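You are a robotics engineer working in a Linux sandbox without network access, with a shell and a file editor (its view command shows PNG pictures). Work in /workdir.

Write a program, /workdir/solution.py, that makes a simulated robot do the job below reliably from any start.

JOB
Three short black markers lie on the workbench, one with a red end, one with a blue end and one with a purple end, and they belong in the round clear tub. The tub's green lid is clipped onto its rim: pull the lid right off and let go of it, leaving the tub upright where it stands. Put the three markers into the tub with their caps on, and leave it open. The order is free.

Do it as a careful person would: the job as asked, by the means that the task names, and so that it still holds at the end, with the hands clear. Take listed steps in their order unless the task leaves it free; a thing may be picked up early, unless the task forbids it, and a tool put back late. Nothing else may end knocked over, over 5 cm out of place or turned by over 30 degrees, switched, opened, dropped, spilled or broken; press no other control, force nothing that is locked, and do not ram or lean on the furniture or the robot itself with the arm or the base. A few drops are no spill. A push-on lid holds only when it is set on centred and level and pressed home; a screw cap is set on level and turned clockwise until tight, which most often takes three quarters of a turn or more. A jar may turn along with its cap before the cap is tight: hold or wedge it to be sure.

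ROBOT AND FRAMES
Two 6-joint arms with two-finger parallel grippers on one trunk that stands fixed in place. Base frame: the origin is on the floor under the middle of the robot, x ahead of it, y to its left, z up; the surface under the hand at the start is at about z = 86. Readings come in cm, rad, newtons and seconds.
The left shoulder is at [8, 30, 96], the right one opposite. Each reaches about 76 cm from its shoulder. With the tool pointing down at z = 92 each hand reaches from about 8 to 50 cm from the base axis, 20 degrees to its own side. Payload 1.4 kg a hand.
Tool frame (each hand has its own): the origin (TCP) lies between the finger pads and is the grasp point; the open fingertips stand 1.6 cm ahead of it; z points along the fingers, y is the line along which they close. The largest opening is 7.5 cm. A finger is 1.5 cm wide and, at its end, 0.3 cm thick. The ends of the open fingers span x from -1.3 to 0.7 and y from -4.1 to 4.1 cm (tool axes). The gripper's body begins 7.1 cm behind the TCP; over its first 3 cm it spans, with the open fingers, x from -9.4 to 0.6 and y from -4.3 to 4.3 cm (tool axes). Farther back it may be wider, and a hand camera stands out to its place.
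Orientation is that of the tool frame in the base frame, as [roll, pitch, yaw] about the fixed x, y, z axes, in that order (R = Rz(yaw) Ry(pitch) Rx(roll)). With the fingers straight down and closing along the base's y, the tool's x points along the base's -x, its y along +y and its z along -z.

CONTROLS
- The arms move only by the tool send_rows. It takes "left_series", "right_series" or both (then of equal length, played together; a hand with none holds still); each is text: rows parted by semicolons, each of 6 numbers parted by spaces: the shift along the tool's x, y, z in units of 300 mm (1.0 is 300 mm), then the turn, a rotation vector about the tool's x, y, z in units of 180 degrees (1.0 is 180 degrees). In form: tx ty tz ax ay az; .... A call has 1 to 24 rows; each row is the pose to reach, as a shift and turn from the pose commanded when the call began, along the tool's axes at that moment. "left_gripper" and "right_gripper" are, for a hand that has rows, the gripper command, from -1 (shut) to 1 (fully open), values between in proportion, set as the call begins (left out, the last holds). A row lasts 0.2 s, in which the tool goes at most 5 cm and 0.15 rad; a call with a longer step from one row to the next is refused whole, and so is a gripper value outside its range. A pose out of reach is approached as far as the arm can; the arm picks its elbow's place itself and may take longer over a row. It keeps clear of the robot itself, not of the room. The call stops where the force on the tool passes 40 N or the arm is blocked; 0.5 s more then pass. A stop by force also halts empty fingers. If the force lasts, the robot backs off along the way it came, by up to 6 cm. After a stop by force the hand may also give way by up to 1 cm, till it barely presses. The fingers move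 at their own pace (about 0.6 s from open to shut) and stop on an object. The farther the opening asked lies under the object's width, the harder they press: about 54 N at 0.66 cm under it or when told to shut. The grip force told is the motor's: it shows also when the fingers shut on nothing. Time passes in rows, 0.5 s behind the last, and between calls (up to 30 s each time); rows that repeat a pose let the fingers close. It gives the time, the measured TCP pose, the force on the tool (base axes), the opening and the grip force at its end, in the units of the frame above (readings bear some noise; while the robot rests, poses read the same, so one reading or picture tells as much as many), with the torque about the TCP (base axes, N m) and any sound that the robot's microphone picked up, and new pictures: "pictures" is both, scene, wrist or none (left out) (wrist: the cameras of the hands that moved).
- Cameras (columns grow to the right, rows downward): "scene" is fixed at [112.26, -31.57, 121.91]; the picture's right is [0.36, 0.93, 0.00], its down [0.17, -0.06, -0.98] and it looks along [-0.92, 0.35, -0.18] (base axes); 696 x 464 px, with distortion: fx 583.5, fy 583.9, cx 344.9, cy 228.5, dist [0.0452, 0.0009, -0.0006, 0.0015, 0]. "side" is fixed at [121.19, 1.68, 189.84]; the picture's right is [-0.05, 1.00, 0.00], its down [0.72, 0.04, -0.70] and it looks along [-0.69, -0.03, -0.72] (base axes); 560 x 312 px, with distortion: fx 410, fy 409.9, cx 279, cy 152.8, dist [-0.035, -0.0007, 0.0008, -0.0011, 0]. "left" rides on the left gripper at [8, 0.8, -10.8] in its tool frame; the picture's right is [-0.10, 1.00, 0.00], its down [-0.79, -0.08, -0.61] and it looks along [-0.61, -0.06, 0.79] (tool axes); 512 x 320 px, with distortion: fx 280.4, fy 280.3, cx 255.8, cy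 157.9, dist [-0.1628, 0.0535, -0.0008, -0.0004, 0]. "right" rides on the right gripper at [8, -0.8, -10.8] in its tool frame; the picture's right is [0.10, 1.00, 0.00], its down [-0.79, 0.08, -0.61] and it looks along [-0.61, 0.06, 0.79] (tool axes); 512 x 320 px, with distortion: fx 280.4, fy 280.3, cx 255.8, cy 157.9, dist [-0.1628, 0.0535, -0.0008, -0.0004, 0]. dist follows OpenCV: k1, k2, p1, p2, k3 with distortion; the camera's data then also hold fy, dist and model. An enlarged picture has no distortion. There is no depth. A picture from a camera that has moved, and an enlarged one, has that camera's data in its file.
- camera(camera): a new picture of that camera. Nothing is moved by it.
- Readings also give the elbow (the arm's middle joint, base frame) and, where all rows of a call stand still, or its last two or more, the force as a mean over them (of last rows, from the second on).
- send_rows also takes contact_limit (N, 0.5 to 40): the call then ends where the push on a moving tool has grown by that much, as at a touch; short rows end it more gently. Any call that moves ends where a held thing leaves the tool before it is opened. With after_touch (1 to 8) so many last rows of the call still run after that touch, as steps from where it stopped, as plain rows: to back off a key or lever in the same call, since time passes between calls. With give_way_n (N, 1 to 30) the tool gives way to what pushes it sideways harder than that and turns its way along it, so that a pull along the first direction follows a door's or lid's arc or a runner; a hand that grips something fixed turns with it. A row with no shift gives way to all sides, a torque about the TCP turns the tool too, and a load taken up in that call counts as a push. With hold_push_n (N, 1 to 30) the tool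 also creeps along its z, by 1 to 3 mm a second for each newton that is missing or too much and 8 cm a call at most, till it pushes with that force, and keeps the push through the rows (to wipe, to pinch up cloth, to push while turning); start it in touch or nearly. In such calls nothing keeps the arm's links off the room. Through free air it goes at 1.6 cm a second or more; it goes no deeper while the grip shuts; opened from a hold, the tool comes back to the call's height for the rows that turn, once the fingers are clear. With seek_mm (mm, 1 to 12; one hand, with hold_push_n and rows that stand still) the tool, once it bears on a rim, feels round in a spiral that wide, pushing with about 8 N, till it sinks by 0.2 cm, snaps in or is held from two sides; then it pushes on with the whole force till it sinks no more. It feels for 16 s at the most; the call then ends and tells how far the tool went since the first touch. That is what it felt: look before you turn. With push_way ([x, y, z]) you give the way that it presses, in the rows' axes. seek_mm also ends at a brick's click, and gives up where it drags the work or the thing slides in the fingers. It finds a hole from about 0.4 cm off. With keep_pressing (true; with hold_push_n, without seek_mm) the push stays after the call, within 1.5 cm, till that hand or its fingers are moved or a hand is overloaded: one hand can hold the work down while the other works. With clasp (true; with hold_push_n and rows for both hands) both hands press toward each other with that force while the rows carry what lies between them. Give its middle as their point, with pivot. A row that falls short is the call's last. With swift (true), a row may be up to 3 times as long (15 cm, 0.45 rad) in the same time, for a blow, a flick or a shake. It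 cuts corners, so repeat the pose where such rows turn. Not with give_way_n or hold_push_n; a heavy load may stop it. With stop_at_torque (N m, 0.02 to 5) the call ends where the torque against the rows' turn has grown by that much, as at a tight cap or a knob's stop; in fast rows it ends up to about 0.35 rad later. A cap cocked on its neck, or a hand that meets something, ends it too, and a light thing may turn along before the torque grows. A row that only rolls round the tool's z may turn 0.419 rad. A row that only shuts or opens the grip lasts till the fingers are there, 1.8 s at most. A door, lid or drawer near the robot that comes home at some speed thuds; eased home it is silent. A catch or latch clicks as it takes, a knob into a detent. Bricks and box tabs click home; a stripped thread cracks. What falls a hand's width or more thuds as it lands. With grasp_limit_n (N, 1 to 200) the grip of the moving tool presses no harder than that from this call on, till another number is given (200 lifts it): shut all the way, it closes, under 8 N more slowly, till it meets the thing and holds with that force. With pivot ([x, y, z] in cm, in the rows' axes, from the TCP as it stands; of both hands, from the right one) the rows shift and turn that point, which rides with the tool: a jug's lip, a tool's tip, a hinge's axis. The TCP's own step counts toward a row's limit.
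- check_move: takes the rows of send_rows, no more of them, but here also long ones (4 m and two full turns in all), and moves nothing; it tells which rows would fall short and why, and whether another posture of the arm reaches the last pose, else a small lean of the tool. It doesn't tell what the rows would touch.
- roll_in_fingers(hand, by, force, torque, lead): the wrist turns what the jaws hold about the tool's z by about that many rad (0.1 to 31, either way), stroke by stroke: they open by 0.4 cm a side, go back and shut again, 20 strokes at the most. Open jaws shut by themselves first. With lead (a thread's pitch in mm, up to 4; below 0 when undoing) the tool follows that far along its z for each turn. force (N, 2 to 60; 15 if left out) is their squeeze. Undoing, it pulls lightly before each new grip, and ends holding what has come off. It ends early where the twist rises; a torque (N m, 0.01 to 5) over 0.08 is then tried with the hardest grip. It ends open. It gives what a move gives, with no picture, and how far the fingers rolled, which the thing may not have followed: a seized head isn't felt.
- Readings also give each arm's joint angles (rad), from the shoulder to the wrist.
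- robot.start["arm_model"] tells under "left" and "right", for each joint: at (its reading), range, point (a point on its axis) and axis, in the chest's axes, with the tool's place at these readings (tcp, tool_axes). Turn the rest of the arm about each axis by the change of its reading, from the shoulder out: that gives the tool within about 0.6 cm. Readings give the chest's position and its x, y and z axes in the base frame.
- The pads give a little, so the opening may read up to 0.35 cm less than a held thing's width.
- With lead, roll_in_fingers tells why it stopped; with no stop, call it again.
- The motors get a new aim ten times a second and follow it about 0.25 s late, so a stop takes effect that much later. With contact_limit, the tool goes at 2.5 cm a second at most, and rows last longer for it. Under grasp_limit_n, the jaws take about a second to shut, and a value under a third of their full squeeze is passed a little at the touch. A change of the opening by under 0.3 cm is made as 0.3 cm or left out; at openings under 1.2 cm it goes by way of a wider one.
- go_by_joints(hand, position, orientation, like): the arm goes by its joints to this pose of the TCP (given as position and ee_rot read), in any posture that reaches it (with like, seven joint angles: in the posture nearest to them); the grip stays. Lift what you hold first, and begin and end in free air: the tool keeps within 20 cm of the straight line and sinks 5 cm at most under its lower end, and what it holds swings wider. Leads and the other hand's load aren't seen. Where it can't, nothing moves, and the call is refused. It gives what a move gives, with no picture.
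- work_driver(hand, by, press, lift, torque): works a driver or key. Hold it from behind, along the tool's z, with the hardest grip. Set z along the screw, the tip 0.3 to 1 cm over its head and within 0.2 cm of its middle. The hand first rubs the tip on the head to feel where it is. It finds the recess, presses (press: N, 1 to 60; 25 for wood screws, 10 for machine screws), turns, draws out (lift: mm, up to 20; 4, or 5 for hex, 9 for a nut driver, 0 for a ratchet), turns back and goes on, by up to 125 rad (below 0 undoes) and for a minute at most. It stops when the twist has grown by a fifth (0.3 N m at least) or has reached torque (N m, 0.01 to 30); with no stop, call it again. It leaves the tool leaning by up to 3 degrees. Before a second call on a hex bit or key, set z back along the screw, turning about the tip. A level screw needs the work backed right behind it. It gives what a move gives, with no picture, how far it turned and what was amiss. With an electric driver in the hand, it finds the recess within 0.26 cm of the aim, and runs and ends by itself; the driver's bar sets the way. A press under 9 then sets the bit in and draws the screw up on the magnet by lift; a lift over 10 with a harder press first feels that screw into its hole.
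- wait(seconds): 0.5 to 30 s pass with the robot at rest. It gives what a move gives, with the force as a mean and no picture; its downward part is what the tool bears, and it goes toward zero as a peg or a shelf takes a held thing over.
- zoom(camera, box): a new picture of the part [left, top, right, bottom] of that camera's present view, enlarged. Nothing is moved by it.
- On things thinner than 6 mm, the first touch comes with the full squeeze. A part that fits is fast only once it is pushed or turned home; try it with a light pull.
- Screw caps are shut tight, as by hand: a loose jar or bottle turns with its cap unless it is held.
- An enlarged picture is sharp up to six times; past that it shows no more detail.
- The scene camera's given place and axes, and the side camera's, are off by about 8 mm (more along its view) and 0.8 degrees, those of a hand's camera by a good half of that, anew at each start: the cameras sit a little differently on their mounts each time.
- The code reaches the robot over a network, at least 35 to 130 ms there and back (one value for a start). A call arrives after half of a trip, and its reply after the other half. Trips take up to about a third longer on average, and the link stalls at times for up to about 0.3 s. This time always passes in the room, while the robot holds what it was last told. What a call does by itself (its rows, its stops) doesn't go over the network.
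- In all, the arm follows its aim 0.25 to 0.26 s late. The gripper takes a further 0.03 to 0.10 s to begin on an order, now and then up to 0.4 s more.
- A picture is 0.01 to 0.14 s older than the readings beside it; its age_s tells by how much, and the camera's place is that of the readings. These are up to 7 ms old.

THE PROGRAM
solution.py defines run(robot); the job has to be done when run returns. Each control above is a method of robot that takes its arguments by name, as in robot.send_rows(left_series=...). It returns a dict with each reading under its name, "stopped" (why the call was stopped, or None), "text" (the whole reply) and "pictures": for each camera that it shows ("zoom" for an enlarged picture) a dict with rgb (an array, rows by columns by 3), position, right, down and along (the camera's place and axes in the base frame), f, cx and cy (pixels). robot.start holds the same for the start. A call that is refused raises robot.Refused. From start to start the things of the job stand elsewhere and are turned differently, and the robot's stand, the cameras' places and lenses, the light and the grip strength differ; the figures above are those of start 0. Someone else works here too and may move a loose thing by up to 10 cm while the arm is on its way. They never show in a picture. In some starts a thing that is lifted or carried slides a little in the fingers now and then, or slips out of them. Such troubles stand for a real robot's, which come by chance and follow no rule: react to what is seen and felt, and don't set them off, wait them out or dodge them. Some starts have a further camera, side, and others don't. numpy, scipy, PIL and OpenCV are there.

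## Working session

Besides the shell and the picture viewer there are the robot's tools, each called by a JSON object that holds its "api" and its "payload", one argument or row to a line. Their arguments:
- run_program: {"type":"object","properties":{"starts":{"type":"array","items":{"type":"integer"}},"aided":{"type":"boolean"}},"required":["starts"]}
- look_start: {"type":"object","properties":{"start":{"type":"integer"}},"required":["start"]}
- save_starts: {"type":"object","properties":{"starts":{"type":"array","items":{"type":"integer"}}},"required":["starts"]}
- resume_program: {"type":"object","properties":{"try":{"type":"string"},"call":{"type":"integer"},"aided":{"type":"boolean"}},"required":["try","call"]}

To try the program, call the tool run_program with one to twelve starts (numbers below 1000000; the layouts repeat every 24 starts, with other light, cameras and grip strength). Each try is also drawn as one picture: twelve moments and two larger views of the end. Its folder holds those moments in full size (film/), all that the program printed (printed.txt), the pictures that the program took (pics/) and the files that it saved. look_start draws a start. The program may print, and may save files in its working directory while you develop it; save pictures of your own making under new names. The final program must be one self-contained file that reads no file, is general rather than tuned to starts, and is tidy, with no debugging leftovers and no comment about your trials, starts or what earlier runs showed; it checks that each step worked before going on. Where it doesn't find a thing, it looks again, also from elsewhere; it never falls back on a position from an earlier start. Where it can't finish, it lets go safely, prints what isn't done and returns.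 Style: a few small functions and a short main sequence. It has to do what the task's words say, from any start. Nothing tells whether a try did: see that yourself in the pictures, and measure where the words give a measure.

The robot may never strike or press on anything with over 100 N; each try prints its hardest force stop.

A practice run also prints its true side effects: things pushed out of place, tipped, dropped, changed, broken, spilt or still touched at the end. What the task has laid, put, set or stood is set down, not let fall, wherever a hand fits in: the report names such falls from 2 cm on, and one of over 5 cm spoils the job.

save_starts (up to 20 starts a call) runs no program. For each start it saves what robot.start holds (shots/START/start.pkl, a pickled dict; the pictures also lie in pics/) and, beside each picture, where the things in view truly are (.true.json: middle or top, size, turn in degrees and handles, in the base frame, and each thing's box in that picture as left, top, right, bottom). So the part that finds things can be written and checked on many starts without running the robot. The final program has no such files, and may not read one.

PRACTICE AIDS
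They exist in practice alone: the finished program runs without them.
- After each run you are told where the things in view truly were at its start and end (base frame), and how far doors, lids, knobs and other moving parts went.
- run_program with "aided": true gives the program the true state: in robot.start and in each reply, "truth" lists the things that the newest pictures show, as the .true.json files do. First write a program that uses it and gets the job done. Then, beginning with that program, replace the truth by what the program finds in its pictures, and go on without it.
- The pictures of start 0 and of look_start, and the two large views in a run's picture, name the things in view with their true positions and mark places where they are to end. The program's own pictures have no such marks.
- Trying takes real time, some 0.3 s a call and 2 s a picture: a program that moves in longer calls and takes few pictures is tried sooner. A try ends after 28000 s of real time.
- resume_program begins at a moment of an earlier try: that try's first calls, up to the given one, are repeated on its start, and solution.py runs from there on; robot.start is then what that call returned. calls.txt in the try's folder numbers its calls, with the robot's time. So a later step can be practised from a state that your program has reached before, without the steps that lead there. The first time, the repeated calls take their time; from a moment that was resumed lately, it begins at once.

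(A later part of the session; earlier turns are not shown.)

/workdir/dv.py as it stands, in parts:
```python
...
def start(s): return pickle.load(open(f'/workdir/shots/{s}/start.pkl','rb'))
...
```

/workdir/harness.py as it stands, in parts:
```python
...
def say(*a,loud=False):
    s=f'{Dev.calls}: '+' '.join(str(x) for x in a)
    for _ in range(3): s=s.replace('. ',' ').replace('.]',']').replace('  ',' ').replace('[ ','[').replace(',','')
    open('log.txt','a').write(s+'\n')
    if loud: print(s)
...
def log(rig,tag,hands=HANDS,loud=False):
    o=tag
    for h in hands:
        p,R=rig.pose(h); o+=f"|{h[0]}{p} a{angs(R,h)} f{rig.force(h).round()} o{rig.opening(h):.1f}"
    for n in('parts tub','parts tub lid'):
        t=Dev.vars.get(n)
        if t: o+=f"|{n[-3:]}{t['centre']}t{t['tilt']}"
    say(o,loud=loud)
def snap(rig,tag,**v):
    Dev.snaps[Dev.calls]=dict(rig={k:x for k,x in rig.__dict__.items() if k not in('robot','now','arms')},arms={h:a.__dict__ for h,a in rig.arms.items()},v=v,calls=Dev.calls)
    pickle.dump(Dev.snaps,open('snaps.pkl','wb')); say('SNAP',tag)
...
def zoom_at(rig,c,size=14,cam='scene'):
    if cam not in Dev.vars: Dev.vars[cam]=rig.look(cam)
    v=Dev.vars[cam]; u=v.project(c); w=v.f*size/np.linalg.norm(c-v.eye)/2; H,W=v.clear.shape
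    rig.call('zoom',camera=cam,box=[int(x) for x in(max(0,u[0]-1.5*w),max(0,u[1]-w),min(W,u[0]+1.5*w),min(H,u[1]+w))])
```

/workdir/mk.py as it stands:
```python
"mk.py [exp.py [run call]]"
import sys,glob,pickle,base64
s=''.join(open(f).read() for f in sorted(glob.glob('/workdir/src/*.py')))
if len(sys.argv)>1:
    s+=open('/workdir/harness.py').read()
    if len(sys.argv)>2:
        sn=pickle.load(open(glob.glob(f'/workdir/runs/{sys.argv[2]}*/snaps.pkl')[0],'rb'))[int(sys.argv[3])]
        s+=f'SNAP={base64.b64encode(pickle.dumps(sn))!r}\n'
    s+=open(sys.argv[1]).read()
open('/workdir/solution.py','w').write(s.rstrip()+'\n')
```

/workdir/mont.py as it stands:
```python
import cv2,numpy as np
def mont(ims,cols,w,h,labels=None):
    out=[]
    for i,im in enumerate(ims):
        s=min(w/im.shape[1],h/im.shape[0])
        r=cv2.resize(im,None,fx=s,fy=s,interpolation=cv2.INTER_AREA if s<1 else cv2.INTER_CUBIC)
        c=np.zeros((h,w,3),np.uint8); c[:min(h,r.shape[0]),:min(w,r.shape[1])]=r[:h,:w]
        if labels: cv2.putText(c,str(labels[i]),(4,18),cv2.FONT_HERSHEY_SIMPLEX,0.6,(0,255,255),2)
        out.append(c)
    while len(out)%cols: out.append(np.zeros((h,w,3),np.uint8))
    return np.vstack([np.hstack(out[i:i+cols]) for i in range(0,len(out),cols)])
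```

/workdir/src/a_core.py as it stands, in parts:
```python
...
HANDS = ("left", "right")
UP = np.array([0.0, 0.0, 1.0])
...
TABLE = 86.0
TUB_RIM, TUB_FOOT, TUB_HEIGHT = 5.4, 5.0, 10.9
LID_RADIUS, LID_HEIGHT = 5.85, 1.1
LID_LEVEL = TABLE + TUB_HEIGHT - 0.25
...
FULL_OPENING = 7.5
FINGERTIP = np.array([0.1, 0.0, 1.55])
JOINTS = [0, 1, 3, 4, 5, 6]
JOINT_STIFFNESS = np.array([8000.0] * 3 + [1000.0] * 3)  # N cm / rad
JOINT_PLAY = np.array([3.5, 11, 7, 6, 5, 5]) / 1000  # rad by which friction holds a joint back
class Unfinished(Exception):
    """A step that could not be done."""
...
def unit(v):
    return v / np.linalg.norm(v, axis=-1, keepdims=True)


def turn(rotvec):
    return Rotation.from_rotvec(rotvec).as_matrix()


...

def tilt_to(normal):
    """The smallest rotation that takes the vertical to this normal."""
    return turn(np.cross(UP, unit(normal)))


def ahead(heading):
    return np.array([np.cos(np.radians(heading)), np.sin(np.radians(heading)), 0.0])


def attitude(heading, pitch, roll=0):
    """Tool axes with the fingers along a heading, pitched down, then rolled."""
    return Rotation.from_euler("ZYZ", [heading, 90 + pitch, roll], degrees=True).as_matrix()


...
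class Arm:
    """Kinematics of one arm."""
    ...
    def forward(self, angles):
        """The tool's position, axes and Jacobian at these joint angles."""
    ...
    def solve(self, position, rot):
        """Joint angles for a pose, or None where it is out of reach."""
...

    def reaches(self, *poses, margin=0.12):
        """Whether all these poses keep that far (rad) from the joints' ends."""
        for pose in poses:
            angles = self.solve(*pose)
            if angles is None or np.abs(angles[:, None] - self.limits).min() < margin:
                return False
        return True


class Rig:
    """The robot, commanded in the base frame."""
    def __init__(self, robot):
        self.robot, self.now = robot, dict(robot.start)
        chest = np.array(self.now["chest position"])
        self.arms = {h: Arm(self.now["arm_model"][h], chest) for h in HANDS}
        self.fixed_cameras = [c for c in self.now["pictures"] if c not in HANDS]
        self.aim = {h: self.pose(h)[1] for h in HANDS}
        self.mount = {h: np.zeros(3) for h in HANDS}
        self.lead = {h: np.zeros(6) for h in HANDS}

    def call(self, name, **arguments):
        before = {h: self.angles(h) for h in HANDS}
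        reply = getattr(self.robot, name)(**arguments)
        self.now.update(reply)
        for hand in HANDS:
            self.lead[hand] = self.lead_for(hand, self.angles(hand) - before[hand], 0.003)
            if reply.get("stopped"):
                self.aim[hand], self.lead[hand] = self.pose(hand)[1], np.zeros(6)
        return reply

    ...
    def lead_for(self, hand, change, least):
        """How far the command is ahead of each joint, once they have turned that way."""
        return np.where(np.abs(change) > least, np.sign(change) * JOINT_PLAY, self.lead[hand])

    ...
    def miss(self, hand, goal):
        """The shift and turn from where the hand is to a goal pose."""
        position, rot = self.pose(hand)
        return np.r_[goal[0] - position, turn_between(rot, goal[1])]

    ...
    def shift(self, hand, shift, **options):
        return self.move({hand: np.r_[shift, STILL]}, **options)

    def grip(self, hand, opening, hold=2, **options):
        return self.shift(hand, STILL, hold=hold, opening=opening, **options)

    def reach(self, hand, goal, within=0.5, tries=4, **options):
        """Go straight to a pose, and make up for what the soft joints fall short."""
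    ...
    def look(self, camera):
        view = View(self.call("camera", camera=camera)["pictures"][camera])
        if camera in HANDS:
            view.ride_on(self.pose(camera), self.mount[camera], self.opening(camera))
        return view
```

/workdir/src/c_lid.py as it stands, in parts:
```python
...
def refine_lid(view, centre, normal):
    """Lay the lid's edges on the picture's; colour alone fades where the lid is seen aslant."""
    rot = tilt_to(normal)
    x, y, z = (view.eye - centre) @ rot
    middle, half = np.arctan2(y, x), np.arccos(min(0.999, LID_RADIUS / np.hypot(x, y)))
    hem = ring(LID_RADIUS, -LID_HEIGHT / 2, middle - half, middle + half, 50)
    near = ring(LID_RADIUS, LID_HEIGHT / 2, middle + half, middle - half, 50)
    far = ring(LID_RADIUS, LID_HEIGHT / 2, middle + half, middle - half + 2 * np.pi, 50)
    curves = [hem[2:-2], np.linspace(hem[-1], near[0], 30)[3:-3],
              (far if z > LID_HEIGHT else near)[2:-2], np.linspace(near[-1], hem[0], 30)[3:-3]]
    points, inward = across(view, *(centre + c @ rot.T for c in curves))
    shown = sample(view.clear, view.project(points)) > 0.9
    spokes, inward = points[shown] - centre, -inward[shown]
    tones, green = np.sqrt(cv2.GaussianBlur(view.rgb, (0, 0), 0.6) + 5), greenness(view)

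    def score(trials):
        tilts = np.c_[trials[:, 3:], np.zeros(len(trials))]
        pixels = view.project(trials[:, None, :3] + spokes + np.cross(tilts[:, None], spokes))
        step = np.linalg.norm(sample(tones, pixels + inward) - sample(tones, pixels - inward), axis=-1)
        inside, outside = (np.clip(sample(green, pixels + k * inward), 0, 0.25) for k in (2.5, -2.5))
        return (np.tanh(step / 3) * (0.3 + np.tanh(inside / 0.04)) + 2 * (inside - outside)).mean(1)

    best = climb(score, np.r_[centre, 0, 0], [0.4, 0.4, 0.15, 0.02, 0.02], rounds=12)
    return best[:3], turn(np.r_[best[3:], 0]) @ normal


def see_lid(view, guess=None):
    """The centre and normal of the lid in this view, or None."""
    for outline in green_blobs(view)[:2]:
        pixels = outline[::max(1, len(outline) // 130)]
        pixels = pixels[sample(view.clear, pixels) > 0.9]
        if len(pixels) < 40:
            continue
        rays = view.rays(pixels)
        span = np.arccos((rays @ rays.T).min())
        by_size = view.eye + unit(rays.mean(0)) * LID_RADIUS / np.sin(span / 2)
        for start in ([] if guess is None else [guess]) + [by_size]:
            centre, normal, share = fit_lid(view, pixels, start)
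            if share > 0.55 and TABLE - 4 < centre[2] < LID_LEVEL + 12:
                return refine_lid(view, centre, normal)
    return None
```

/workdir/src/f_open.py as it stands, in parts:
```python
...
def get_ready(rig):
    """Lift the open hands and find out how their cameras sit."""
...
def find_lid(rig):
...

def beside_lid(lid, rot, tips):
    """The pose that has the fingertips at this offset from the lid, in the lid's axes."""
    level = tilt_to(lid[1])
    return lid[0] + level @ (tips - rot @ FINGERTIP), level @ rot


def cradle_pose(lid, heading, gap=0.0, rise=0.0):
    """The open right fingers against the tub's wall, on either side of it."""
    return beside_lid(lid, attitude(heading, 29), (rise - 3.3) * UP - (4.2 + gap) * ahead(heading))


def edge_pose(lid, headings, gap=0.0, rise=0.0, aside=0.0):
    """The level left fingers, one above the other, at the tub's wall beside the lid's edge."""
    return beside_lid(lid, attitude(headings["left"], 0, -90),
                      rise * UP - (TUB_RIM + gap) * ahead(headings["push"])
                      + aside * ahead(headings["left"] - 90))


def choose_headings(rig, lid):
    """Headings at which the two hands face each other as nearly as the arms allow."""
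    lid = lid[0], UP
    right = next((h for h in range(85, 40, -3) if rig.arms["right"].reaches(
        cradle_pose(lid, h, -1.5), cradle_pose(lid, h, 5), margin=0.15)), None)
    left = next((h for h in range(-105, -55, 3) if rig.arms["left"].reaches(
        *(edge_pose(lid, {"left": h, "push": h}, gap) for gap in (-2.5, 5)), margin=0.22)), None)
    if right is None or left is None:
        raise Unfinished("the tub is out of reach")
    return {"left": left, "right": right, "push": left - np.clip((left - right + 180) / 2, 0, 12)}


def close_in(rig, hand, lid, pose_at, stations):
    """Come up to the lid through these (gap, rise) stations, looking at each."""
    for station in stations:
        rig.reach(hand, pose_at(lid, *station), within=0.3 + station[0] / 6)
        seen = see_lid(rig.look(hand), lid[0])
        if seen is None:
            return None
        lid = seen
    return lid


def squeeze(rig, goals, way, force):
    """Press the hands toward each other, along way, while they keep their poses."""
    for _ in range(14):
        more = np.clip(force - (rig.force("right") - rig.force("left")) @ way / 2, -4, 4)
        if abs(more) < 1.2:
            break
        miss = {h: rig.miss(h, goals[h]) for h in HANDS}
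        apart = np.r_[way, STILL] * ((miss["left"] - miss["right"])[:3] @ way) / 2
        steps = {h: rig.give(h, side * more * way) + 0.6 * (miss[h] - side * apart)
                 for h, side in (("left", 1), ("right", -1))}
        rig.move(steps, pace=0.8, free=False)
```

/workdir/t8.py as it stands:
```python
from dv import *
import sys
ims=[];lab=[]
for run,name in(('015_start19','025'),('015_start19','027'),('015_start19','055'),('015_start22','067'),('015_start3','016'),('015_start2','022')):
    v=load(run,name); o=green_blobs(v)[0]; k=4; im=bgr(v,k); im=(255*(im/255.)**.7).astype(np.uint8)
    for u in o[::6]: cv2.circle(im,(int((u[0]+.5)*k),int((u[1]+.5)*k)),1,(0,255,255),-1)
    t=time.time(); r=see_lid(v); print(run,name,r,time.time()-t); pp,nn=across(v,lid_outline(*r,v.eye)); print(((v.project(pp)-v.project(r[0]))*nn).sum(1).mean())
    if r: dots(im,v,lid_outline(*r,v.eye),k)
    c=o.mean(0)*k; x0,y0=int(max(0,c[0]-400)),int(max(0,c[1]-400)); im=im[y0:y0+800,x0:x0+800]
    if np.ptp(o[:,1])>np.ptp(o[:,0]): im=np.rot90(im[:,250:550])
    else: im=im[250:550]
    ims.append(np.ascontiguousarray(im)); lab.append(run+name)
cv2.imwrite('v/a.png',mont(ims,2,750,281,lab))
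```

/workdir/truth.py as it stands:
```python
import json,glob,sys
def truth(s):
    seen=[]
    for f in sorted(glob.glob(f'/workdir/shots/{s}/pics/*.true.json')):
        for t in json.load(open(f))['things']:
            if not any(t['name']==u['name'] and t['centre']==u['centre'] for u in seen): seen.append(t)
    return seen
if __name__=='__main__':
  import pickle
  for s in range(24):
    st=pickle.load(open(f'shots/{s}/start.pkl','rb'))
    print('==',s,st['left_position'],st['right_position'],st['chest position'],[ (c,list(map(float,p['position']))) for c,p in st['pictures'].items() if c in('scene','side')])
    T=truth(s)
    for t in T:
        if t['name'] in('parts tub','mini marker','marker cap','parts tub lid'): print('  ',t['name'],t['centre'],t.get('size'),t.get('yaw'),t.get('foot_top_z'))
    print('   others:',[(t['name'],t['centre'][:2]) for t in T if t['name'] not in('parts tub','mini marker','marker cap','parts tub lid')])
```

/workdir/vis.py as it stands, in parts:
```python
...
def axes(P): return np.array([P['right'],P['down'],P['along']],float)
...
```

View /workdir/v/a.png

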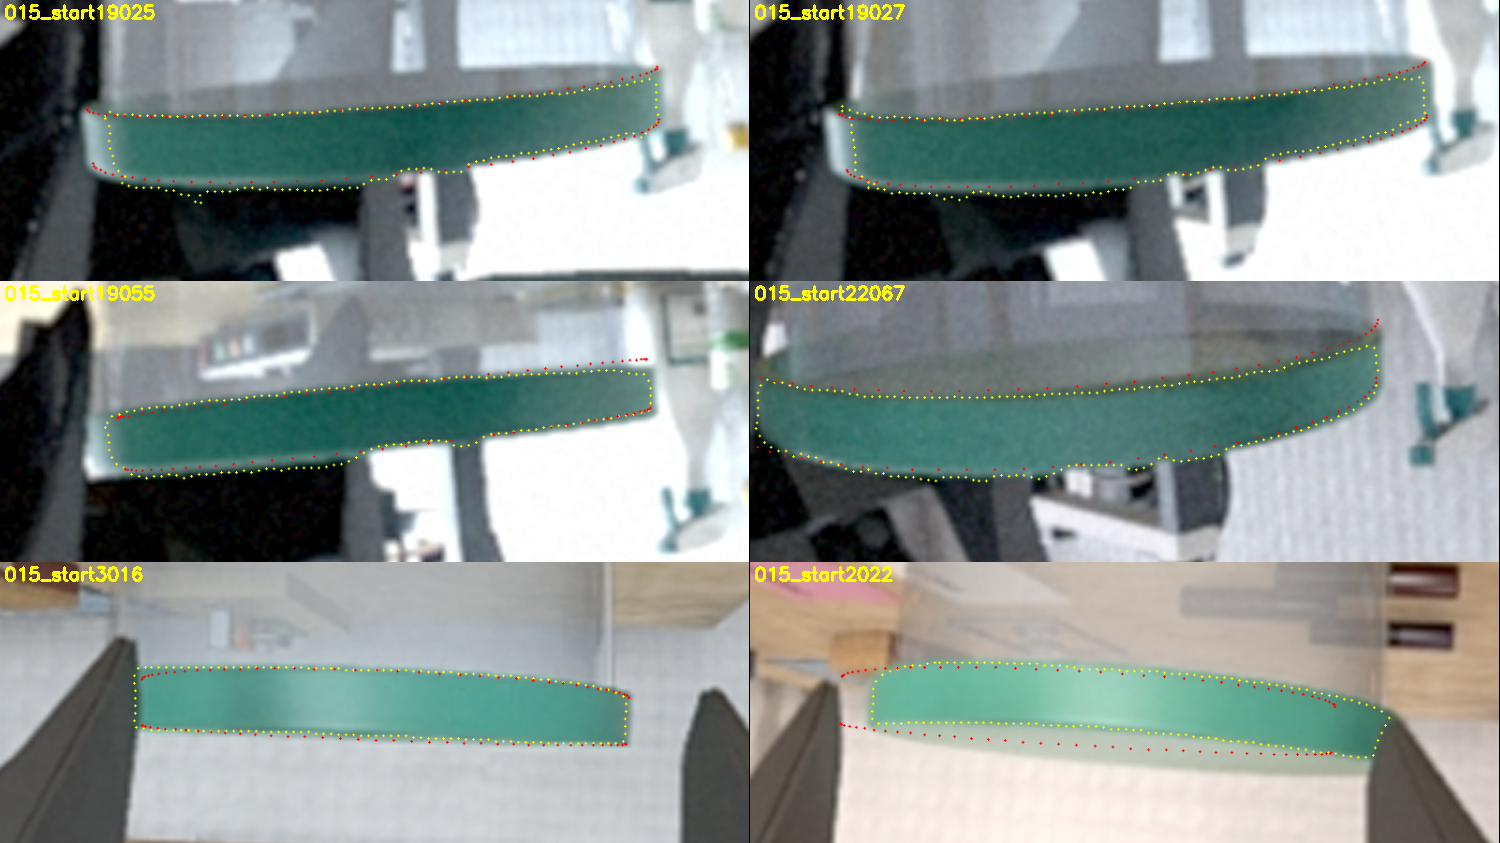

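```bash
cd /workdir; sed -i 's/points\[shown\] - centre, -inward\[shown\]/points[shown] - centre, inward[shown]/' src/c_lid.py; python t8.py | grep start
```

```text
015_start19 025 (array([40.01, -8.35, 96.22]), array([ 0.02, -0.01,  1.  ])) 0.664771556854248
015_start19 027 (array([40.24, -8.2 , 96.27]), array([ 0.01, -0.01,  1.  ])) 0.6036524772644043
015_start19 055 (array([39.62, -7.29, 96.5 ]), array([0.01, 0.  , 1.  ])) 0.41722846031188965
015_start22 067 (array([ 53.75, -24.2 ,  98.61]), array([-0.03, -0.05,  1.  ])) 0.3114356994628906
015_start3 016 (array([59.27, -7.02, 95.27]), array([-0.  ,  0.05,  1.  ])) 0.3794822692871094
015_start2 022 (array([ 45.5 , -24.84,  97.64]), array([-0.04, -0.01,  1.  ])) 0.4133739471435547
```

View /workdir/v/a.png

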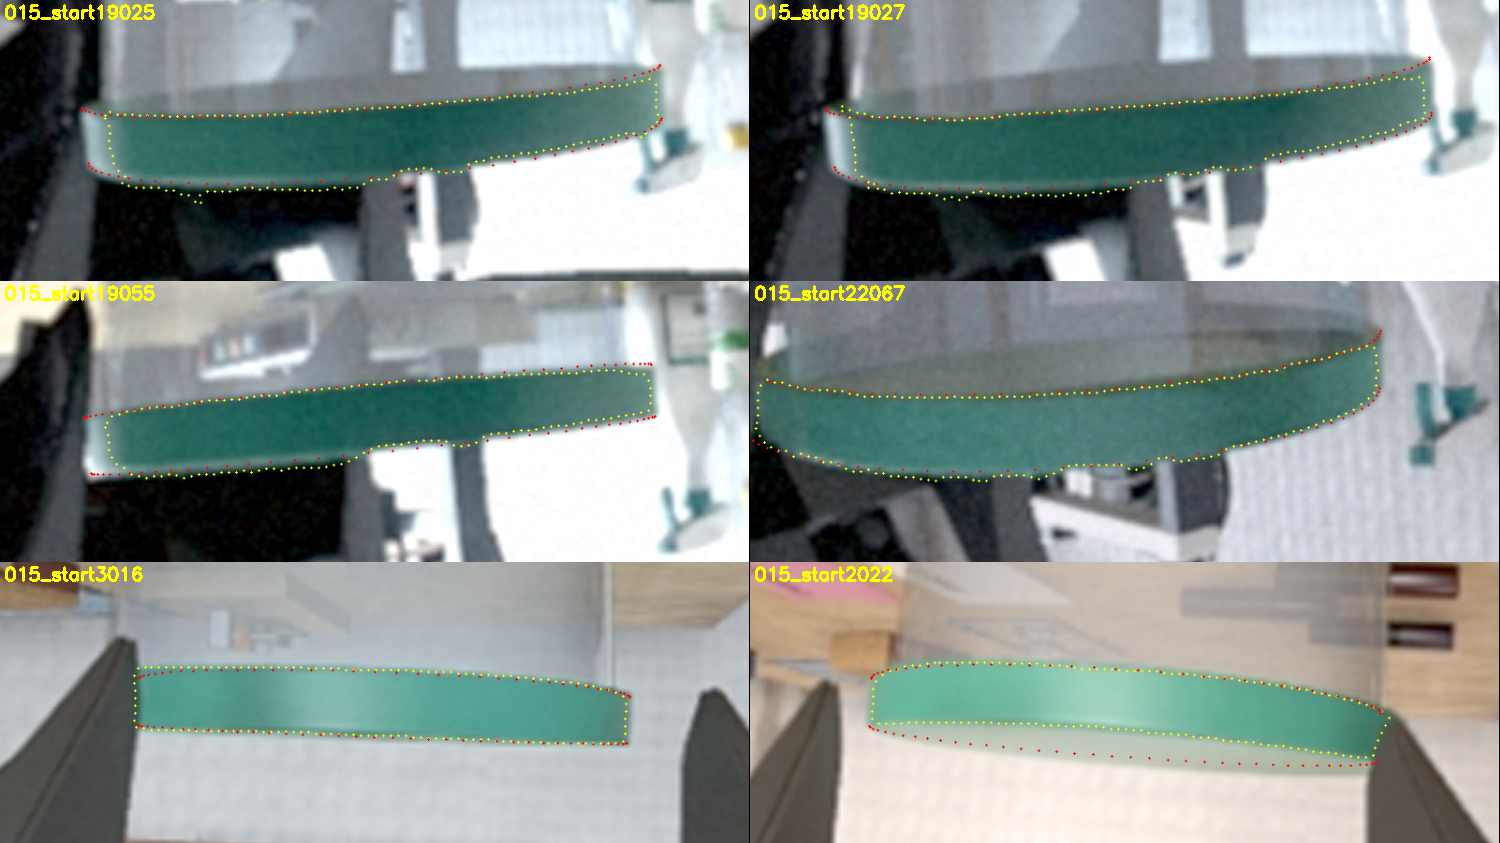

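```bash
cd /workdir; cat > t9.py <<'E'
from dv import *
M=start(0)['arm_model']; A={h:Arm(M[h],np.array([0,0,96.])) for h in HANDS}
a=A['left']
print([ (e,round(float(np.linalg.norm(a.forward(np.array([0,0.9,e,0,1.57,0]))[0]*0+ (lambda J:np.linalg.svd(J[:3,1:3])[1][-1])(a.forward(np.array([0,0.9,e,0,1.57,0]))[2]))/np.sqrt(3)),1)) for e in(0.1,0.2,0.3,0.5)])
for c in((59.6,-9.5),(54.6,-26.7),(57,-20.2),(61.4,-14.6),(44.8,-25.5)):
    for h in(-95,-87,-80,-72,-65):
        lid=np.r_[c,97.5],UP
        print(c,h,[None if (q:=a.solve(*edge_pose(lid,{'left':h,'push':h-10},g,r))) is None else q.round(2).tolist() for g,r in((0,0),(-1,5))])
E
python t9.py
```

```text
[(0.1, 1.0), (0.2, 2.4), (0.3, 3.8), (0.5, 6.6)]
(59.6, -9.5) -95 [None, None]
(59.6, -9.5) -87 [[0.27, 1.34, 0.65, -0.42, 0.32, 1.57], [0.28, 1.3, 0.54, -0.27, 0.34, 1.57]]
(59.6, -9.5) -80 [[0.27, 1.15, 1.04, -0.62, 0.45, 1.57], [0.29, 1.08, 0.96, -0.48, 0.47, 1.57]]
(59.6, -9.5) -72 [[0.29, 1.01, 1.31, -0.76, 0.61, 1.57], [0.31, 0.94, 1.24, -0.61, 0.62, 1.57]]
(59.6, -9.5) -65 [[0.32, 0.92, 1.5, -0.85, 0.75, 1.57], [0.33, 0.84, 1.43, -0.7, 0.77, 1.57]]
(54.6, -26.7) -95 [None, None]
(54.6, -26.7) -87 [None, None]
(54.6, -26.7) -80 [[0.58, 1.31, 0.72, -0.45, 0.75, 1.57], [0.59, 1.31, 0.51, -0.25, 0.77, 1.57]]
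(54.6, -26.7) -72 [[0.61, 1.14, 1.05, -0.62, 0.93, 1.57], [0.63, 1.1, 0.93, -0.46, 0.94, 1.57]]
(54.6, -26.7) -65 [[0.65, 1.05, 1.24, -0.72, 1.09, 1.57], [0.66, 1.0, 1.13, -0.56, 1.1, 1.57]]
(57, -20.2) -95 [None, None]
(57, -20.2) -87 [None, None]
(57, -20.2) -80 [[0.46, 1.23, 0.88, -0.54, 0.64, 1.57], [0.48, 1.19, 0.76, -0.38, 0.65, 1.57]]
(57, -20.2) -72 [[0.49, 1.08, 1.18, -0.69, 0.81, 1.57], [0.51, 1.02, 1.08, -0.53, 0.82, 1.57]]
(57, -20.2) -65 [[0.52, 0.99, 1.36, -0.78, 0.96, 1.57], [0.54, 0.92, 1.27, -0.62, 0.97, 1.57]]
(61.4, -14.6) -95 [None, None]
(61.4, -14.6) -87 [None, None]
(61.4, -14.6) -80 [[0.35, 1.38, 0.58, -0.38, 0.52, 1.57], [0.36, 1.4, 0.32, -0.16, 0.54, 1.57]]
(61.4, -14.6) -72 [[0.37, 1.16, 1.02, -0.61, 0.68, 1.57], [0.38, 1.1, 0.92, -0.46, 0.7, 1.57]]
(61.4, -14.6) -65 [[0.39, 1.05, 1.25, -0.72, 0.83, 1.57], [0.41, 0.98, 1.16, -0.57, 0.85, 1.57]]
(44.8, -25.5) -95 [[0.61, 1.13, 1.08, -0.64, 0.53, 1.57], [0.63, 1.06, 1.0, -0.49, 0.54, 1.57]]
(44.8, -25.5) -87 [[0.64, 1.0, 1.34, -0.77, 0.69, 1.57], [0.65, 0.93, 1.26, -0.62, 0.7, 1.57]]
(44.8, -25.5) -80 [[0.66, 0.92, 1.51, -0.86, 0.84, 1.57], [0.68, 0.83, 1.44, -0.7, 0.85, 1.57]]
(44.8, -25.5) -72 [[0.71, 0.84, 1.67, -0.94, 1.02, 1.57], [0.72, 0.75, 1.6, -0.77, 1.04, 1.57]]
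(44.8, -25.5) -65 [[0.76, 0.78, 1.78, -0.99, 1.19, 1.57], [0.77, 0.69, 1.7, -0.82, 1.2, 1.57]]
```

```bash
cd /workdir; cat > solution.py <<'E'
def run(robot):
    print(robot.start['text'][:420])
    r=robot.check_move(left_series='0 -0.1333 0 0 0 0'); print(r['text'][:400])
    r=robot.send_rows(left_series='0 -0.04 0 0 0 0;0 -0.08 0 0 0 0;0 -0.1333 0 0 0 0;0 -0.1333 0 0 0 0;0 -0.1333 0 0 0 0'); print(r['text'][:420])
E
tail -12 runs/015_start3/calls.txt
```

```text
55 65.0 s send_rows
56 66.0 s send_rows
57 67.2 s send_rows
58 67.3 s camera
59 70.9 s send_rows
60 71.0 s camera
61 72.3 s send_rows
62 73.5 s send_rows
63 73.6 s camera
64 74.1 s camera
65 74.2 s camera
66 74.3 s zoom
```

{"api": "resume_program", "payload": {
  "try": "015_start3",
  "call": 62,
  "aided": true
}}

```text
start 3: the program ran to its end; ended at 75 s after 2 calls; force stops 0; side effects: tub/cap is still touched; picture: runs/017_start3/film.png
truly, at the start (base frame, cm): parts tub middle [59.6, -9.5, 91.5], turned -7.0 degrees; mini marker middle [52.3, 0.0, 86.9], turned -90.0 degrees; mini marker middle [58.3, 6.0, 86.9], turned -90.0 degrees; mini marker middle [52.3, 13.0, 86.9], turned -90.0 degrees; marker cap middle [49.3, 13.0, 86.9], turned -90.0 degrees; marker cap middle [55.3, 6.0, 86.9], turned -90.0 degrees; parts tub lid middle [59.6, -9.5, 96.7], turned -7.0 degrees; thick printed peg middle [70.5, -29.5, 87.5], turned -90.0 degrees; marker cap middle [49.3, 0.0, 86.9], turned -90.0 degrees; printed peg middle [72.0, -24.5, 87.5], turned -90.0 degrees; printed hook middle [73.1, -36.6, 86.4], turned -140.0 degrees; model kit runner middle [76.0, 21.0, 86.3], turned -84.0 degrees; model wheel middle [74.7, 18.3, 86.3], turned -84.0 degrees; model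 gear middle [77.5, 24.2, 86.3], turned -84.0 degrees; index card middle [73.0, -11.5, 86.1], turned -94.0 degrees; printed roller middle [77.8, 41.4, 89.5], turned -90.0 degrees
truly, at the end (base frame, cm): parts tub middle [59.3, -9.6, 91.5], turned -9.0 degrees; mini marker middle [52.3, 0.0, 86.9], turned -90.0 degrees; mini marker middle [58.3, 5.4, 86.8], turned -89.0 degrees; mini marker middle [52.3, 13.0, 86.9], turned -90.0 degrees; parts tub lid middle [58.8, -10.2, 98.7], turned -3.0 degrees; marker cap middle [55.3, 5.3, 86.8], turned -89.0 degrees; marker cap middle [49.3, 0.0, 86.9], turned -90.0 degrees; printed peg middle [72.0, -24.5, 87.5], turned -90.0 degrees; index card middle [73.0, -11.5, 86.1], turned -94.0 degrees; thick printed peg middle [70.5, -29.5, 87.5], turned -90.0 degrees; index card middle [73.5, 3.5, 86.1], turned -87.0 degrees; marker cap middle [49.3, 13.0, 86.9], turned -90.0 degrees; printed hook middle [73.1, -36.6, 86.4], turned -140.0 degrees; printed hook middle [80.1, -27.9, 86.4], turned -65.0 degrees; printed base plate middle [83.5, -13.5, 86.6], turned -86.0 degrees; index card middle [84.0, 3.0, 86.1], turned -97.0 degrees
t: 73.5
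left_position: [60.13, -4.73, 98.18]
left_ee_rot: [-1.661, 0.0, -3.091]
left_wrist_force: [2.1, -0.4, -1.0]
left_ft_torque: [0.06, 0.05, -0.05]
left_opening: 1.0
left_gripper_force: 20.1
left_joint angles: [0.302, 1.422, 0.0, 0.323, 0.086, 0.363, 1.328]
left_elbow: [32.81, 21.6, 99.91]
left hand out of reach, approached as far as the arm can: row 3 (row 3: the arm is stretched; short by 0.6 cm and 0.0 rad)
ri
left hand would fall short: row 1 (row 1: the arm is stretched; short by 2.1 cm and 0.0 rad; no clear posture reaches the last pose from here; it does with the tool turned by [-0.192, -0.017, 0.175] rad about the base axes)
t: 74.6
left_position: [59.88, -4.74, 99.55]
left_ee_rot: [-1.66, 0.005, -3.093]
left_wrist_force: [-2.7, 2.7, -0.8]
left_ft_torque: [0.01, -0.08, -0.03]
left_opening: 1.0
left_gripper_force: 20.8
left_joint angles: [0.304, 1.368, 0.0, 0.379, 0.079, 0.363, 1.328]
left_elbow: [32.61, 21.71, 101.31]
left hand out of reach, approached as far as the arm can: row 2 (row 2: the arm is stretched; short by 1.3 cm and 0.0 rad
```

```bash
cd /workdir; python - <<'E'
s=open('src/a_core.py').read()
s=s.replace('''    def reaches(self, *poses, margin=0.12):
        """Whether all these poses keep that far (rad) from the joints' ends."""
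        for pose in poses:
            angles = self.solve(*pose)
            if angles is None or np.abs(angles[:, None] - self.limits).min() < margin:
                return False
        return True
''','''    def reaches(self, *poses):
        """Whether all these poses keep clear of the joints' ends and of a stretched elbow."""
        for pose in poses:
            angles = self.solve(*pose)
            if angles is None or (np.abs(angles[:, None] - self.limits).min(1) < JOINT_MARGIN).any():
                return False
        return True
''')
s=s.replace("JOINT_STIFFNESS =","JOINT_MARGIN = np.array([0.1, 0.1, 0.7, 0.12, 0.22, 0.1])\nJOINT_STIFFNESS =",1)
s=s.replace('''            self.lead[hand] = self.lead_for(hand, self.angles(hand) - before[hand], 0.003)
''','''            self.lead[hand] = self.lead_for(hand, self.angles(hand) - before[hand], 0.003)
''')
s=s.replace('''        self.now.update(reply)
''','''        self.now.update(reply)
        self.sounds += str(reply.get("heard") or "")
''')
s=s.replace('''        self.lead = {h: np.zeros(6) for h in HANDS}
''','''        self.lead = {h: np.zeros(6) for h in HANDS}
        self.sounds = ""
''')
s=s.replace('''def tilt_to(normal):
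    """The smallest rotation that takes the vertical to this normal."""
    return turn(np.cross(UP, unit(normal)))
''','''def tilt_to(normal, most=1.0):
    """The rotation that leans the vertical toward this normal, by no more than most (rad)."""
    lean = np.cross(UP, unit(normal))
    return turn(lean * min(1, most / (np.linalg.norm(lean) + 1e-9)))
''')
open('src/a_core.py','w').write(s)
s=open('src/c_lid.py').read()
s=s.replace('''    curves = [hem[2:-2], np.linspace(hem[-1], near[0], 30)[3:-3],
              (far if z > LID_HEIGHT else near)[2:-2], np.linspace(near[-1], hem[0], 30)[3:-3]]''','''    curves = [hem[2:-2], np.linspace(hem[-1], near[0], 30)[3:-3],
              (far if z > 2 * LID_HEIGHT else near)[2:-2], np.linspace(near[-1], hem[0], 30)[3:-3]]''')
s=s.replace("if share > 0.55 and TABLE - 4 < centre[2] < LID_LEVEL + 12:","if share > 0.5 and normal[2] > 0.9 and TABLE - 4 < centre[2] < LID_LEVEL + 12:")
open('src/c_lid.py','w').write(s)
s=open('src/f_open.py').read()
a=s.index('def beside_lid'); b=s.index('def squeeze')
s=s[:a]+'''def beside_lid(lid, rot, tips):
    """The pose that has the fingertips at this offset from the lid, in the lid's axes."""
    rot = tilt_to(lid[1], 0.05) @ rot
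    return lid[0] + tilt_to(lid[1], 0.2) @ tips - rot @ FINGERTIP, rot


def cradle_pose(lid, headings, gap=0.0, rise=0.0):
    """The open right fingers against the tub's wall, on either side of it."""
    heading = headings["right"]
    return beside_lid(lid, attitude(heading, 29), (rise - 3.3) * UP - (4.6 + gap) * ahead(heading))


def edge_pose(lid, headings, gap=0.0, rise=0.0, aside=0.0):
    """The level left fingers, one above the other, at the tub's wall beside the lid's edge."""
    heading = headings["left"]
    return beside_lid(lid, attitude(heading, 0, -90), rise * UP + aside * ahead(heading - 90)
                      - (TUB_RIM + gap) * ahead(headings["push"]))


def choose_headings(rig, lid):
    """Headings at which the two hands face each other as nearly as the arms allow."""
    lid = lid[0] + UP, UP
    right = next((h for h in range(85, 40, -3) if rig.arms["right"].reaches(
        *(cradle_pose(lid, {"right": h}, *at) for at in ((-1, -1), (5, 5))))), None)
    left = next((h for h in range(-105, -50, 3) if rig.arms["left"].reaches(
        *(edge_pose(lid, {"left": h, "push": h - 10}, *at) for at in ((-1, 4), (4, -2, 4))))), None)
    if right is None or left is None:
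        raise Unfinished("the tub is out of reach")
    return {"left": left, "right": right, "push": left - np.clip((left - right + 180) / 2, 0, 15)}


def close_in(rig, hand, lid, headings, stations):
    """Come up to the lid through these stations; where this hand's camera has it at the last."""
    pose_at = edge_pose if hand == "left" else cradle_pose
    for station in stations:
        rig.reach(hand, pose_at(lid, headings, *station), within=0.7,
                  opening=4.5 if hand == "left" else FULL_OPENING)
        seen = see_lid(rig.look(hand), lid[0])
        if seen is None:
            return None
        lid = seen
    return lid


'''+s[b:]
open('src/f_open.py','w').write(s)
E
cat > x4.py <<'E'
def run(robot):
    rig=Rig(robot); get_ready(rig)
    lid=find_lid(rig); H=choose_headings(rig,lid); log(rig,f'H {list(H.values())}',())
    lr=close_in(rig,'right',lid,H,((7,9),(3,6.5)))
    goals={'right':cradle_pose(lr,H,0)}
    ll=lid; way=ahead(H['push']); pop=False
    rig.reach('right',cradle_pose(lr,H,2))
    for P in(13,20,28):
        rig.reach('right',goals['right'],pace=0.8,within=0.25); log(rig,'R in',['right'])
        ll=close_in(rig,'left',ll,H,((6,6,4),(3,0,4))[0 if P==13 else 1:])
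        goals['left']=edge_pose(ll,H,0,-1.5)
        rig.reach('left',edge_pose(ll,H,1.2,-1.5),pace=0.8,within=0.2,opening=0); say('miss',rig.miss('left',edge_pose(ll,H,1.2,-1.5))[:3])
        rig.reach('left',goals['left'],pace=0.5,within=0.25,tries=2); say('miss',rig.miss('left',goals['left'])[:3]); log(rig,'L in',())
        squeeze(rig,goals,way,P); rig.look('left'); log(rig,f'P{P}')
        say('gaps',[round(float(rig.miss(h,goals[h])[:3]@way*s),2) for h,s in(('left',-1),('right',1))])
        for o in(1.3,1.8,2.3,2.8,3.3,3.8,4.3):
            rig.grip('left',o)
            if 'pop' in rig.sounds: pop=True; break
        log(rig,f'spread {P} pop {pop} {o}',(),loud=True)
        rig.grip('left',0.5)
        squeeze(rig,goals,way,2); log(rig,'eased',())
        rig.reach('left',edge_pose(ll,H,3,-1.5,0),pace=1,tries=2); log(rig,'back',())
        if pop: break
    if not pop: return
    rig.reach('right',cradle_pose(lr,H,0.5),pace=1)
    ll=close_in(rig,'left',ll,H,((3,0,4),))
    rig.reach('left',edge_pose(ll,H,1.5,0.1),pace=0.8,within=0.2,opening=3.2)
    rig.reach('left',edge_pose(ll,H,-0.6,0.1),pace=0.5,within=0.3,tries=3); say('miss',rig.miss('left',edge_pose(ll,H,-.6,.1))[:3]); log(rig,'L in',())
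    rig.reach('right',cradle_pose(lr,H,4.0),pace=1,tries=1)
    rig.look('left')
    rig.grip('left',0,hold=6,grasp_limit_n=15); log(rig,'pinch',['left'])
    p,R=rig.pose('left'); rig.reach('left',(p+4*UP,R),pace=0.8,tries=2); log(rig,'lift',['left'],loud=True); see_lid(rig.look('left'))
    snap(rig,'lifted',H=H,goals=goals,ll=ll,lr=lr)
    m=[np.array(t['centre']) for t in robot.start['truth'] if t['name']=='mini marker']
    spot=np.array([min(x[0] for x in m)+1,max(x[1] for x in m)+18,TABLE])
    def lay(z,pitch,back=0):
        R=attitude(-60,pitch,-90); return spot-ahead(-60)*(5.4+back)+z*UP-R@FINGERTIP,R
    rig.reach('left',lay(15,5),pace=2.5,tries=1); rig.reach('left',lay(9,22),pace=1.5); log(rig,'over',['left'])
    for z in(7,6,5,4,3):
        rig.reach('left',lay(z,22),pace=0.5,within=0.3,tries=2); r=see_lid(rig.look('left')); log(rig,f'z{z}',['left'])
    zoom_at(rig,spot+3*UP,22)
    rig.grip('left',2.5,hold=3); log(rig,'open',['left']); rig.reach('left',lay(3.5,22,4),pace=0.6,tries=1); log(rig,'out',['left']); zoom_at(rig,spot+3*UP,22)
    rig.shift('left',12*UP)
E
python mk.py x4.py
```

```text
(no output)
```

{"api": "run_program", "payload": {
  "starts": [2,3,22,20],
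  "aided": true
}}

```text
start 2: the program ran to its end; ended at 94 s after 75 calls; force stops 0; side effects: tub was pushed out of place; picture: runs/018_start2/film.png
truly, at the start (base frame, cm): parts tub middle [44.8, -25.5, 91.5], turned 134.0 degrees; mini marker middle [42.3, 0.0, 86.9], turned -90.0 degrees; mini marker middle [48.3, 6.0, 86.9], turned -90.0 degrees; mini marker middle [42.3, 13.0, 86.9], turned -90.0 degrees; marker cap middle [39.3, 13.0, 86.9], turned -90.0 degrees; parts tub lid middle [44.8, -25.5, 96.7], turned 134.0 degrees; marker cap middle [45.3, 6.0, 86.9], turned -90.0 degrees; thick printed peg middle [60.5, -29.5, 87.5], turned -90.0 degrees; printed hook middle [63.1, -36.6, 86.4], turned -140.0 degrees; model gear middle [67.5, 24.2, 86.3], turned -84.0 degrees; model kit runner middle [66.0, 21.0, 86.3], turned -84.0 degrees; bent steel tab middle [67.2, 37.0, 88.7], turned to 40.0 degrees (shut -20.0, open 70.0); model wheel middle [64.7, 18.3, 86.3], turned -84.0 degrees; printed peg middle [62.0, -24.5, 87.5], turned -90.0 degrees; printed roller middle [67.8, 41.4, 89.5], turned -90.0 degrees; marker cap middle [39.3, 0.0, 86.9], turned -90.0 degrees
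truly, at the end (base frame, cm): parts tub middle [43.6, 28.7, 91.5], turned -179.0 degrees; mini marker middle [42.3, 0.0, 86.9], turned -90.0 degrees; mini marker middle [48.3, 6.0, 86.9], turned -90.0 degrees; mini marker middle [42.3, 13.0, 86.9], turned -90.0 degrees; parts tub lid middle [43.5, 28.7, 96.7], turned -179.0 degrees; thick printed peg middle [60.5, -29.5, 87.5], turned -90.0 degrees; printed hook middle [63.1, -36.6, 86.4], turned -140.0 degrees; printed peg middle [62.0, -24.5, 87.5], turned -90.0 degrees; marker cap middle [39.3, 13.0, 86.9], turned -90.0 degrees; bent steel tab middle [67.2, 37.0, 88.7], turned to 40.0 degrees (shut -20.0, open 70.0); printed roller middle [67.8, 41.4, 89.5], turned -90.0 degrees; printed hook middle [70.1, -27.9, 86.4], turned -65.0 degrees; printed test cube middle [71.0, -38.5, 87.0], turned -75.0 degrees; index card middle [63.0, -11.5, 86.1], turned -94.0 degrees; slotted bracket middle [68.2, 49.5, 88.2], slid to 0.0 (shut -0.5, open 0.5); model gear middle [67.5, 24.2, 86.3], turned -84.0 degrees
truly, parts that move: bent steel tab turns from -20 (shut) to 70 (open) degrees: 40 at the start, 40 to 40 on the way, 40 at the end; bench scale tare button slides from 0 (shut) to 2 (open) mm: -0 at the start, -0 to -0 on the way, -0 at the end; slotted bracket slides from -5 (shut) to 5 (open) mm: 0 at the start, 0 to 0 on the way, 0 at the end
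36: spread 13 pop True 2.8|tub[45.3 -25.6 91.7]t2|lid[45.2 -25.7 96.9]t3
56: lift|l[48.1 -19.5 99.9] a[-99 1 -1] f[0 0 -2] o1.0|tub[44.7 -26.0 95.1]t1|lid[44.7 -26.0 100.3]t1

start 3: the program ran to its end; ended at 97 s after 72 calls; force stops 0; side effects: none; picture: runs/018_start3/film.png
truly, at the start (base frame, cm): parts tub middle [59.6, -9.5, 91.5], turned -7.0 degrees; mini marker middle [52.3, 0.0, 86.9], turned -90.0 degrees; mini marker middle [58.3, 6.0, 86.9], turned -90.0 degrees; mini marker middle [52.3, 13.0, 86.9], turned -90.0 degrees; marker cap middle [49.3, 13.0, 86.9], turned -90.0 degrees; marker cap middle [55.3, 6.0, 86.9], turned -90.0 degrees; parts tub lid middle [59.6, -9.5, 96.7], turned -7.0 degrees; thick printed peg middle [70.5, -29.5, 87.5], turned -90.0 degrees; marker cap middle [49.3, 0.0, 86.9], turned -90.0 degrees; printed peg middle [72.0, -24.5, 87.5], turned -90.0 degrees; printed hook middle [73.1, -36.6, 86.4], turned -140.0 degrees; model kit runner middle [76.0, 21.0, 86.3], turned -84.0 degrees; model wheel middle [74.7, 18.3, 86.3], turned -84.0 degrees; model gear middle [77.5, 24.2, 86.3], turned -84.0 degrees; index card middle [73.0, -11.5, 86.1], turned -94.0 degrees; printed roller middle [77.8, 41.4, 89.5], turned -90.0 degrees
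truly, at the end (base frame, cm): parts tub middle [59.2, -9.9, 91.5], turned -2.0 degrees; mini marker middle [52.3, 0.0, 86.9], turned -90.0 degrees; mini marker middle [58.3, 6.0, 86.9], turned -90.0 degrees; mini marker middle [52.3, 13.0, 86.9], turned -90.0 degrees; parts tub lid middle [51.9, 31.6, 86.5], turned 22.0 degrees; printed peg middle [72.0, -24.5, 87.5], turned -90.0 degrees; thick printed peg middle [70.5, -29.5, 87.5], turned -90.0 degrees; index card middle [73.0, -11.5, 86.1], turned -94.0 degrees; marker cap middle [49.3, 0.0, 86.9], turned -90.0 degrees; printed hook middle [73.1, -36.6, 86.4], turned -140.0 degrees; marker cap middle [55.3, 6.0, 86.9], turned -90.0 degrees; printed hook middle [80.1, -27.9, 86.4], turned -65.0 degrees; marker cap middle [49.3, 13.0, 86.9], turned -90.0 degrees; printed base plate middle [83.5, -13.5, 86.6], turned -86.0 degrees; split pin middle [76.0, 41.4, 89.6], turned -90.0 degrees; index card middle [73.5, 3.5, 86.1], turned -87.0 degrees
truly, parts that move: bent steel tab turns from -20 (shut) to 70 (open) degrees: 40 at the start, 40 to 40 on the way, 40 at the end
32: spread 13 pop True 3.3|tub[59.7 -9.9 91.7]t2|lid[59.7 -10.2 97.0]t2
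49: lift|l[60.4 -4.1 101 ] a[-81 -1 1] f[5 -2 -1] o1.0|tub[59.2 -9.9 91.5]t0|lid[59.1 -9.9 100.6]t1

start 22: the program ran to its end; ended at 84 s after 67 calls; force stops 0; side effects: none; picture: runs/018_start22/film.png
truly, at the start (base frame, cm): parts tub middle [54.6, -26.7, 91.5], turned -48.0 degrees; mini marker middle [47.3, 0.0, 86.9], turned -90.0 degrees; mini marker middle [53.3, 6.0, 86.9], turned -90.0 degrees; mini marker middle [47.3, 13.0, 86.9], turned -90.0 degrees; marker cap middle [44.3, 13.0, 86.9], turned -90.0 degrees; parts tub lid middle [54.6, -26.7, 96.7], turned -48.0 degrees; marker cap middle [50.3, 6.0, 86.9], turned -90.0 degrees; marker cap middle [44.3, 0.0, 86.9], turned -90.0 degrees; model kit runner middle [71.0, 21.0, 86.3], turned -84.0 degrees; model gear middle [72.5, 24.2, 86.3], turned -84.0 degrees; model wheel middle [69.7, 18.3, 86.3], turned -84.0 degrees; bent steel tab middle [72.2, 37.0, 88.7], turned to 40.0 degrees (shut -20.0, open 70.0); thick printed peg middle [65.5, -29.5, 87.5], turned -90.0 degrees; printed roller middle [72.8, 41.4, 89.5], turned -90.0 degrees; printed peg middle [67.0, -24.5, 87.5], turned -90.0 degrees; printed hook middle [68.1, -36.6, 86.4], turned -140.0 degrees
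truly, at the end (base frame, cm): parts tub middle [54.2, -27.4, 91.5], turned -48.0 degrees; mini marker middle [47.3, 0.0, 86.9], turned -90.0 degrees; mini marker middle [53.3, 6.0, 86.9], turned -90.0 degrees; mini marker middle [47.3, 13.0, 86.9], turned -90.0 degrees; thick printed peg middle [65.5, -29.5, 87.5], turned -90.0 degrees; printed hook middle [68.1, -36.6, 86.4], turned -140.0 degrees; printed peg middle [67.0, -24.5, 87.5], turned -90.0 degrees; parts tub lid middle [52.1, -10.5, 86.5], turned 57.0 degrees; marker cap middle [44.3, 13.0, 86.9], turned -90.0 degrees; printed test cube middle [76.0, -38.5, 87.0], turned -75.0 degrees; printed hook middle [75.1, -27.9, 86.4], turned -65.0 degrees; bent steel tab middle [72.2, 37.0, 88.7], turned to 40.0 degrees (shut -20.0, open 70.0); printed roller middle [72.8, 41.4, 89.5], turned -90.0 degrees; index card middle [68.0, -11.5, 86.1], turned -94.0 degrees; bench scale tare button middle [67.9, -60.5, 87.9], slid to -0.0 (shut 0.0, open 0.2); slotted bracket middle [73.2, 49.5, 88.2], slid to 0.0 (shut -0.5, open 0.5)
truly, parts that move: bent steel tab turns from -20 (shut) to 70 (open) degrees: 40 at the start, 40 to 40 on the way, 40 at the end; slotted bracket slides from -5 (shut) to 5 (open) mm: 0 at the start, 0 to 0 on the way, 0 at the end; bench scale tare button slides from 0 (shut) to 2 (open) mm: -0 at the start, -0 to -0 on the way, -0 at the end
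27: spread 13 pop True 1.3|tub[54.8 -27.1 91.6]t2|lid[54.8 -27.3 97.0]t4
46: lift|l[53.7 -20.5 101.7] a[-78 -2 -1] f[0 0 -2] o1.0|tub[54.2 -27.4 91.5]t0|lid[54.3 -27.5 100.4]t1

start 20: the program crashed; ended at 25 s after 18 calls; force stops 0; side effects: tub is still touched; picture: runs/018_start20/film.png
truly, at the start (base frame, cm): parts tub middle [61.4, -14.6, 91.5], turned -20.0 degrees; mini marker middle [52.3, -5.0, 86.9], turned -90.0 degrees; mini marker middle [58.3, 1.0, 86.9], turned -90.0 degrees; mini marker middle [52.3, 8.0, 86.9], turned -90.0 degrees; marker cap middle [49.3, 8.0, 86.9], turned -90.0 degrees; marker cap middle [49.3, -5.0, 86.9], turned -90.0 degrees; parts tub lid middle [61.4, -14.6, 96.7], turned -20.0 degrees; thick printed peg middle [70.5, -34.5, 87.5], turned -90.0 degrees; printed peg middle [72.0, -29.5, 87.5], turned -90.0 degrees; marker cap middle [55.3, 1.0, 86.9], turned -90.0 degrees; printed hook middle [73.1, -41.6, 86.4], turned -140.0 degrees; index card middle [73.0, -16.5, 86.1], turned -94.0 degrees; bent steel tab middle [77.2, 32.0, 88.7], turned to 40.0 degrees (shut -20.0, open 70.0); printed roller middle [77.8, 36.4, 89.5], turned -90.0 degrees; model gear middle [77.5, 19.2, 86.3], turned -84.0 degrees; model kit runner middle [76.0, 16.0, 86.3], turned -84.0 degrees
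truly, at the end (base frame, cm): parts tub middle [61.4, -14.6, 91.5], turned -20.0 degrees; mini marker middle [52.3, -5.0, 86.9], turned -90.0 degrees; mini marker middle [58.3, 1.0, 86.9], turned -90.0 degrees; mini marker middle [52.3, 8.0, 86.9], turned -90.0 degrees; parts tub lid middle [61.4, -14.6, 96.7], turned -20.0 degrees; index card middle [73.0, -16.5, 86.1], turned -94.0 degrees; marker cap middle [55.3, 1.0, 86.9], turned -90.0 degrees; printed peg middle [72.0, -29.5, 87.5], turned -90.0 degrees; marker cap middle [49.3, -5.0, 86.9], turned -90.0 degrees; thick printed peg middle [70.5, -34.5, 87.5], turned -90.0 degrees; marker cap middle [49.3, 8.0, 86.9], turned -90.0 degrees; index card middle [73.5, -1.5, 86.1], turned -87.0 degrees; printed base plate middle [83.5, -18.5, 86.6], turned -86.0 degrees; printed hook middle [80.1, -32.9, 86.4], turned -65.0 degrees; printed hook middle [73.1, -41.6, 86.4], turned -140.0 degrees; model wheel middle [74.7, 13.3, 86.3], turned -84.0 degrees
truly, parts that move: bent steel tab turns from -20 (shut) to 70 (open) degrees: 40 at the start, 40 to 40 on the way, 40 at the end
Traceback (most recent call last):
  File "solution.py", line 564, in run
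    goals['left']=edge_pose(ll,H,0,-1.5)
                  ~~~~~~~~~^^^^^^^^^^^^^
  File "solution.py", line 466, in edge_pose
    return beside_lid(lid, attitude(heading, 0, -90), rise * UP + aside * ahead(heading - 90)
  File "solution.py", line 453, in beside_lid
    rot = tilt_to(lid[1], 0.05) @ rot
                  ~~~^^^
TypeError: 'NoneType' object is not subscriptable
```

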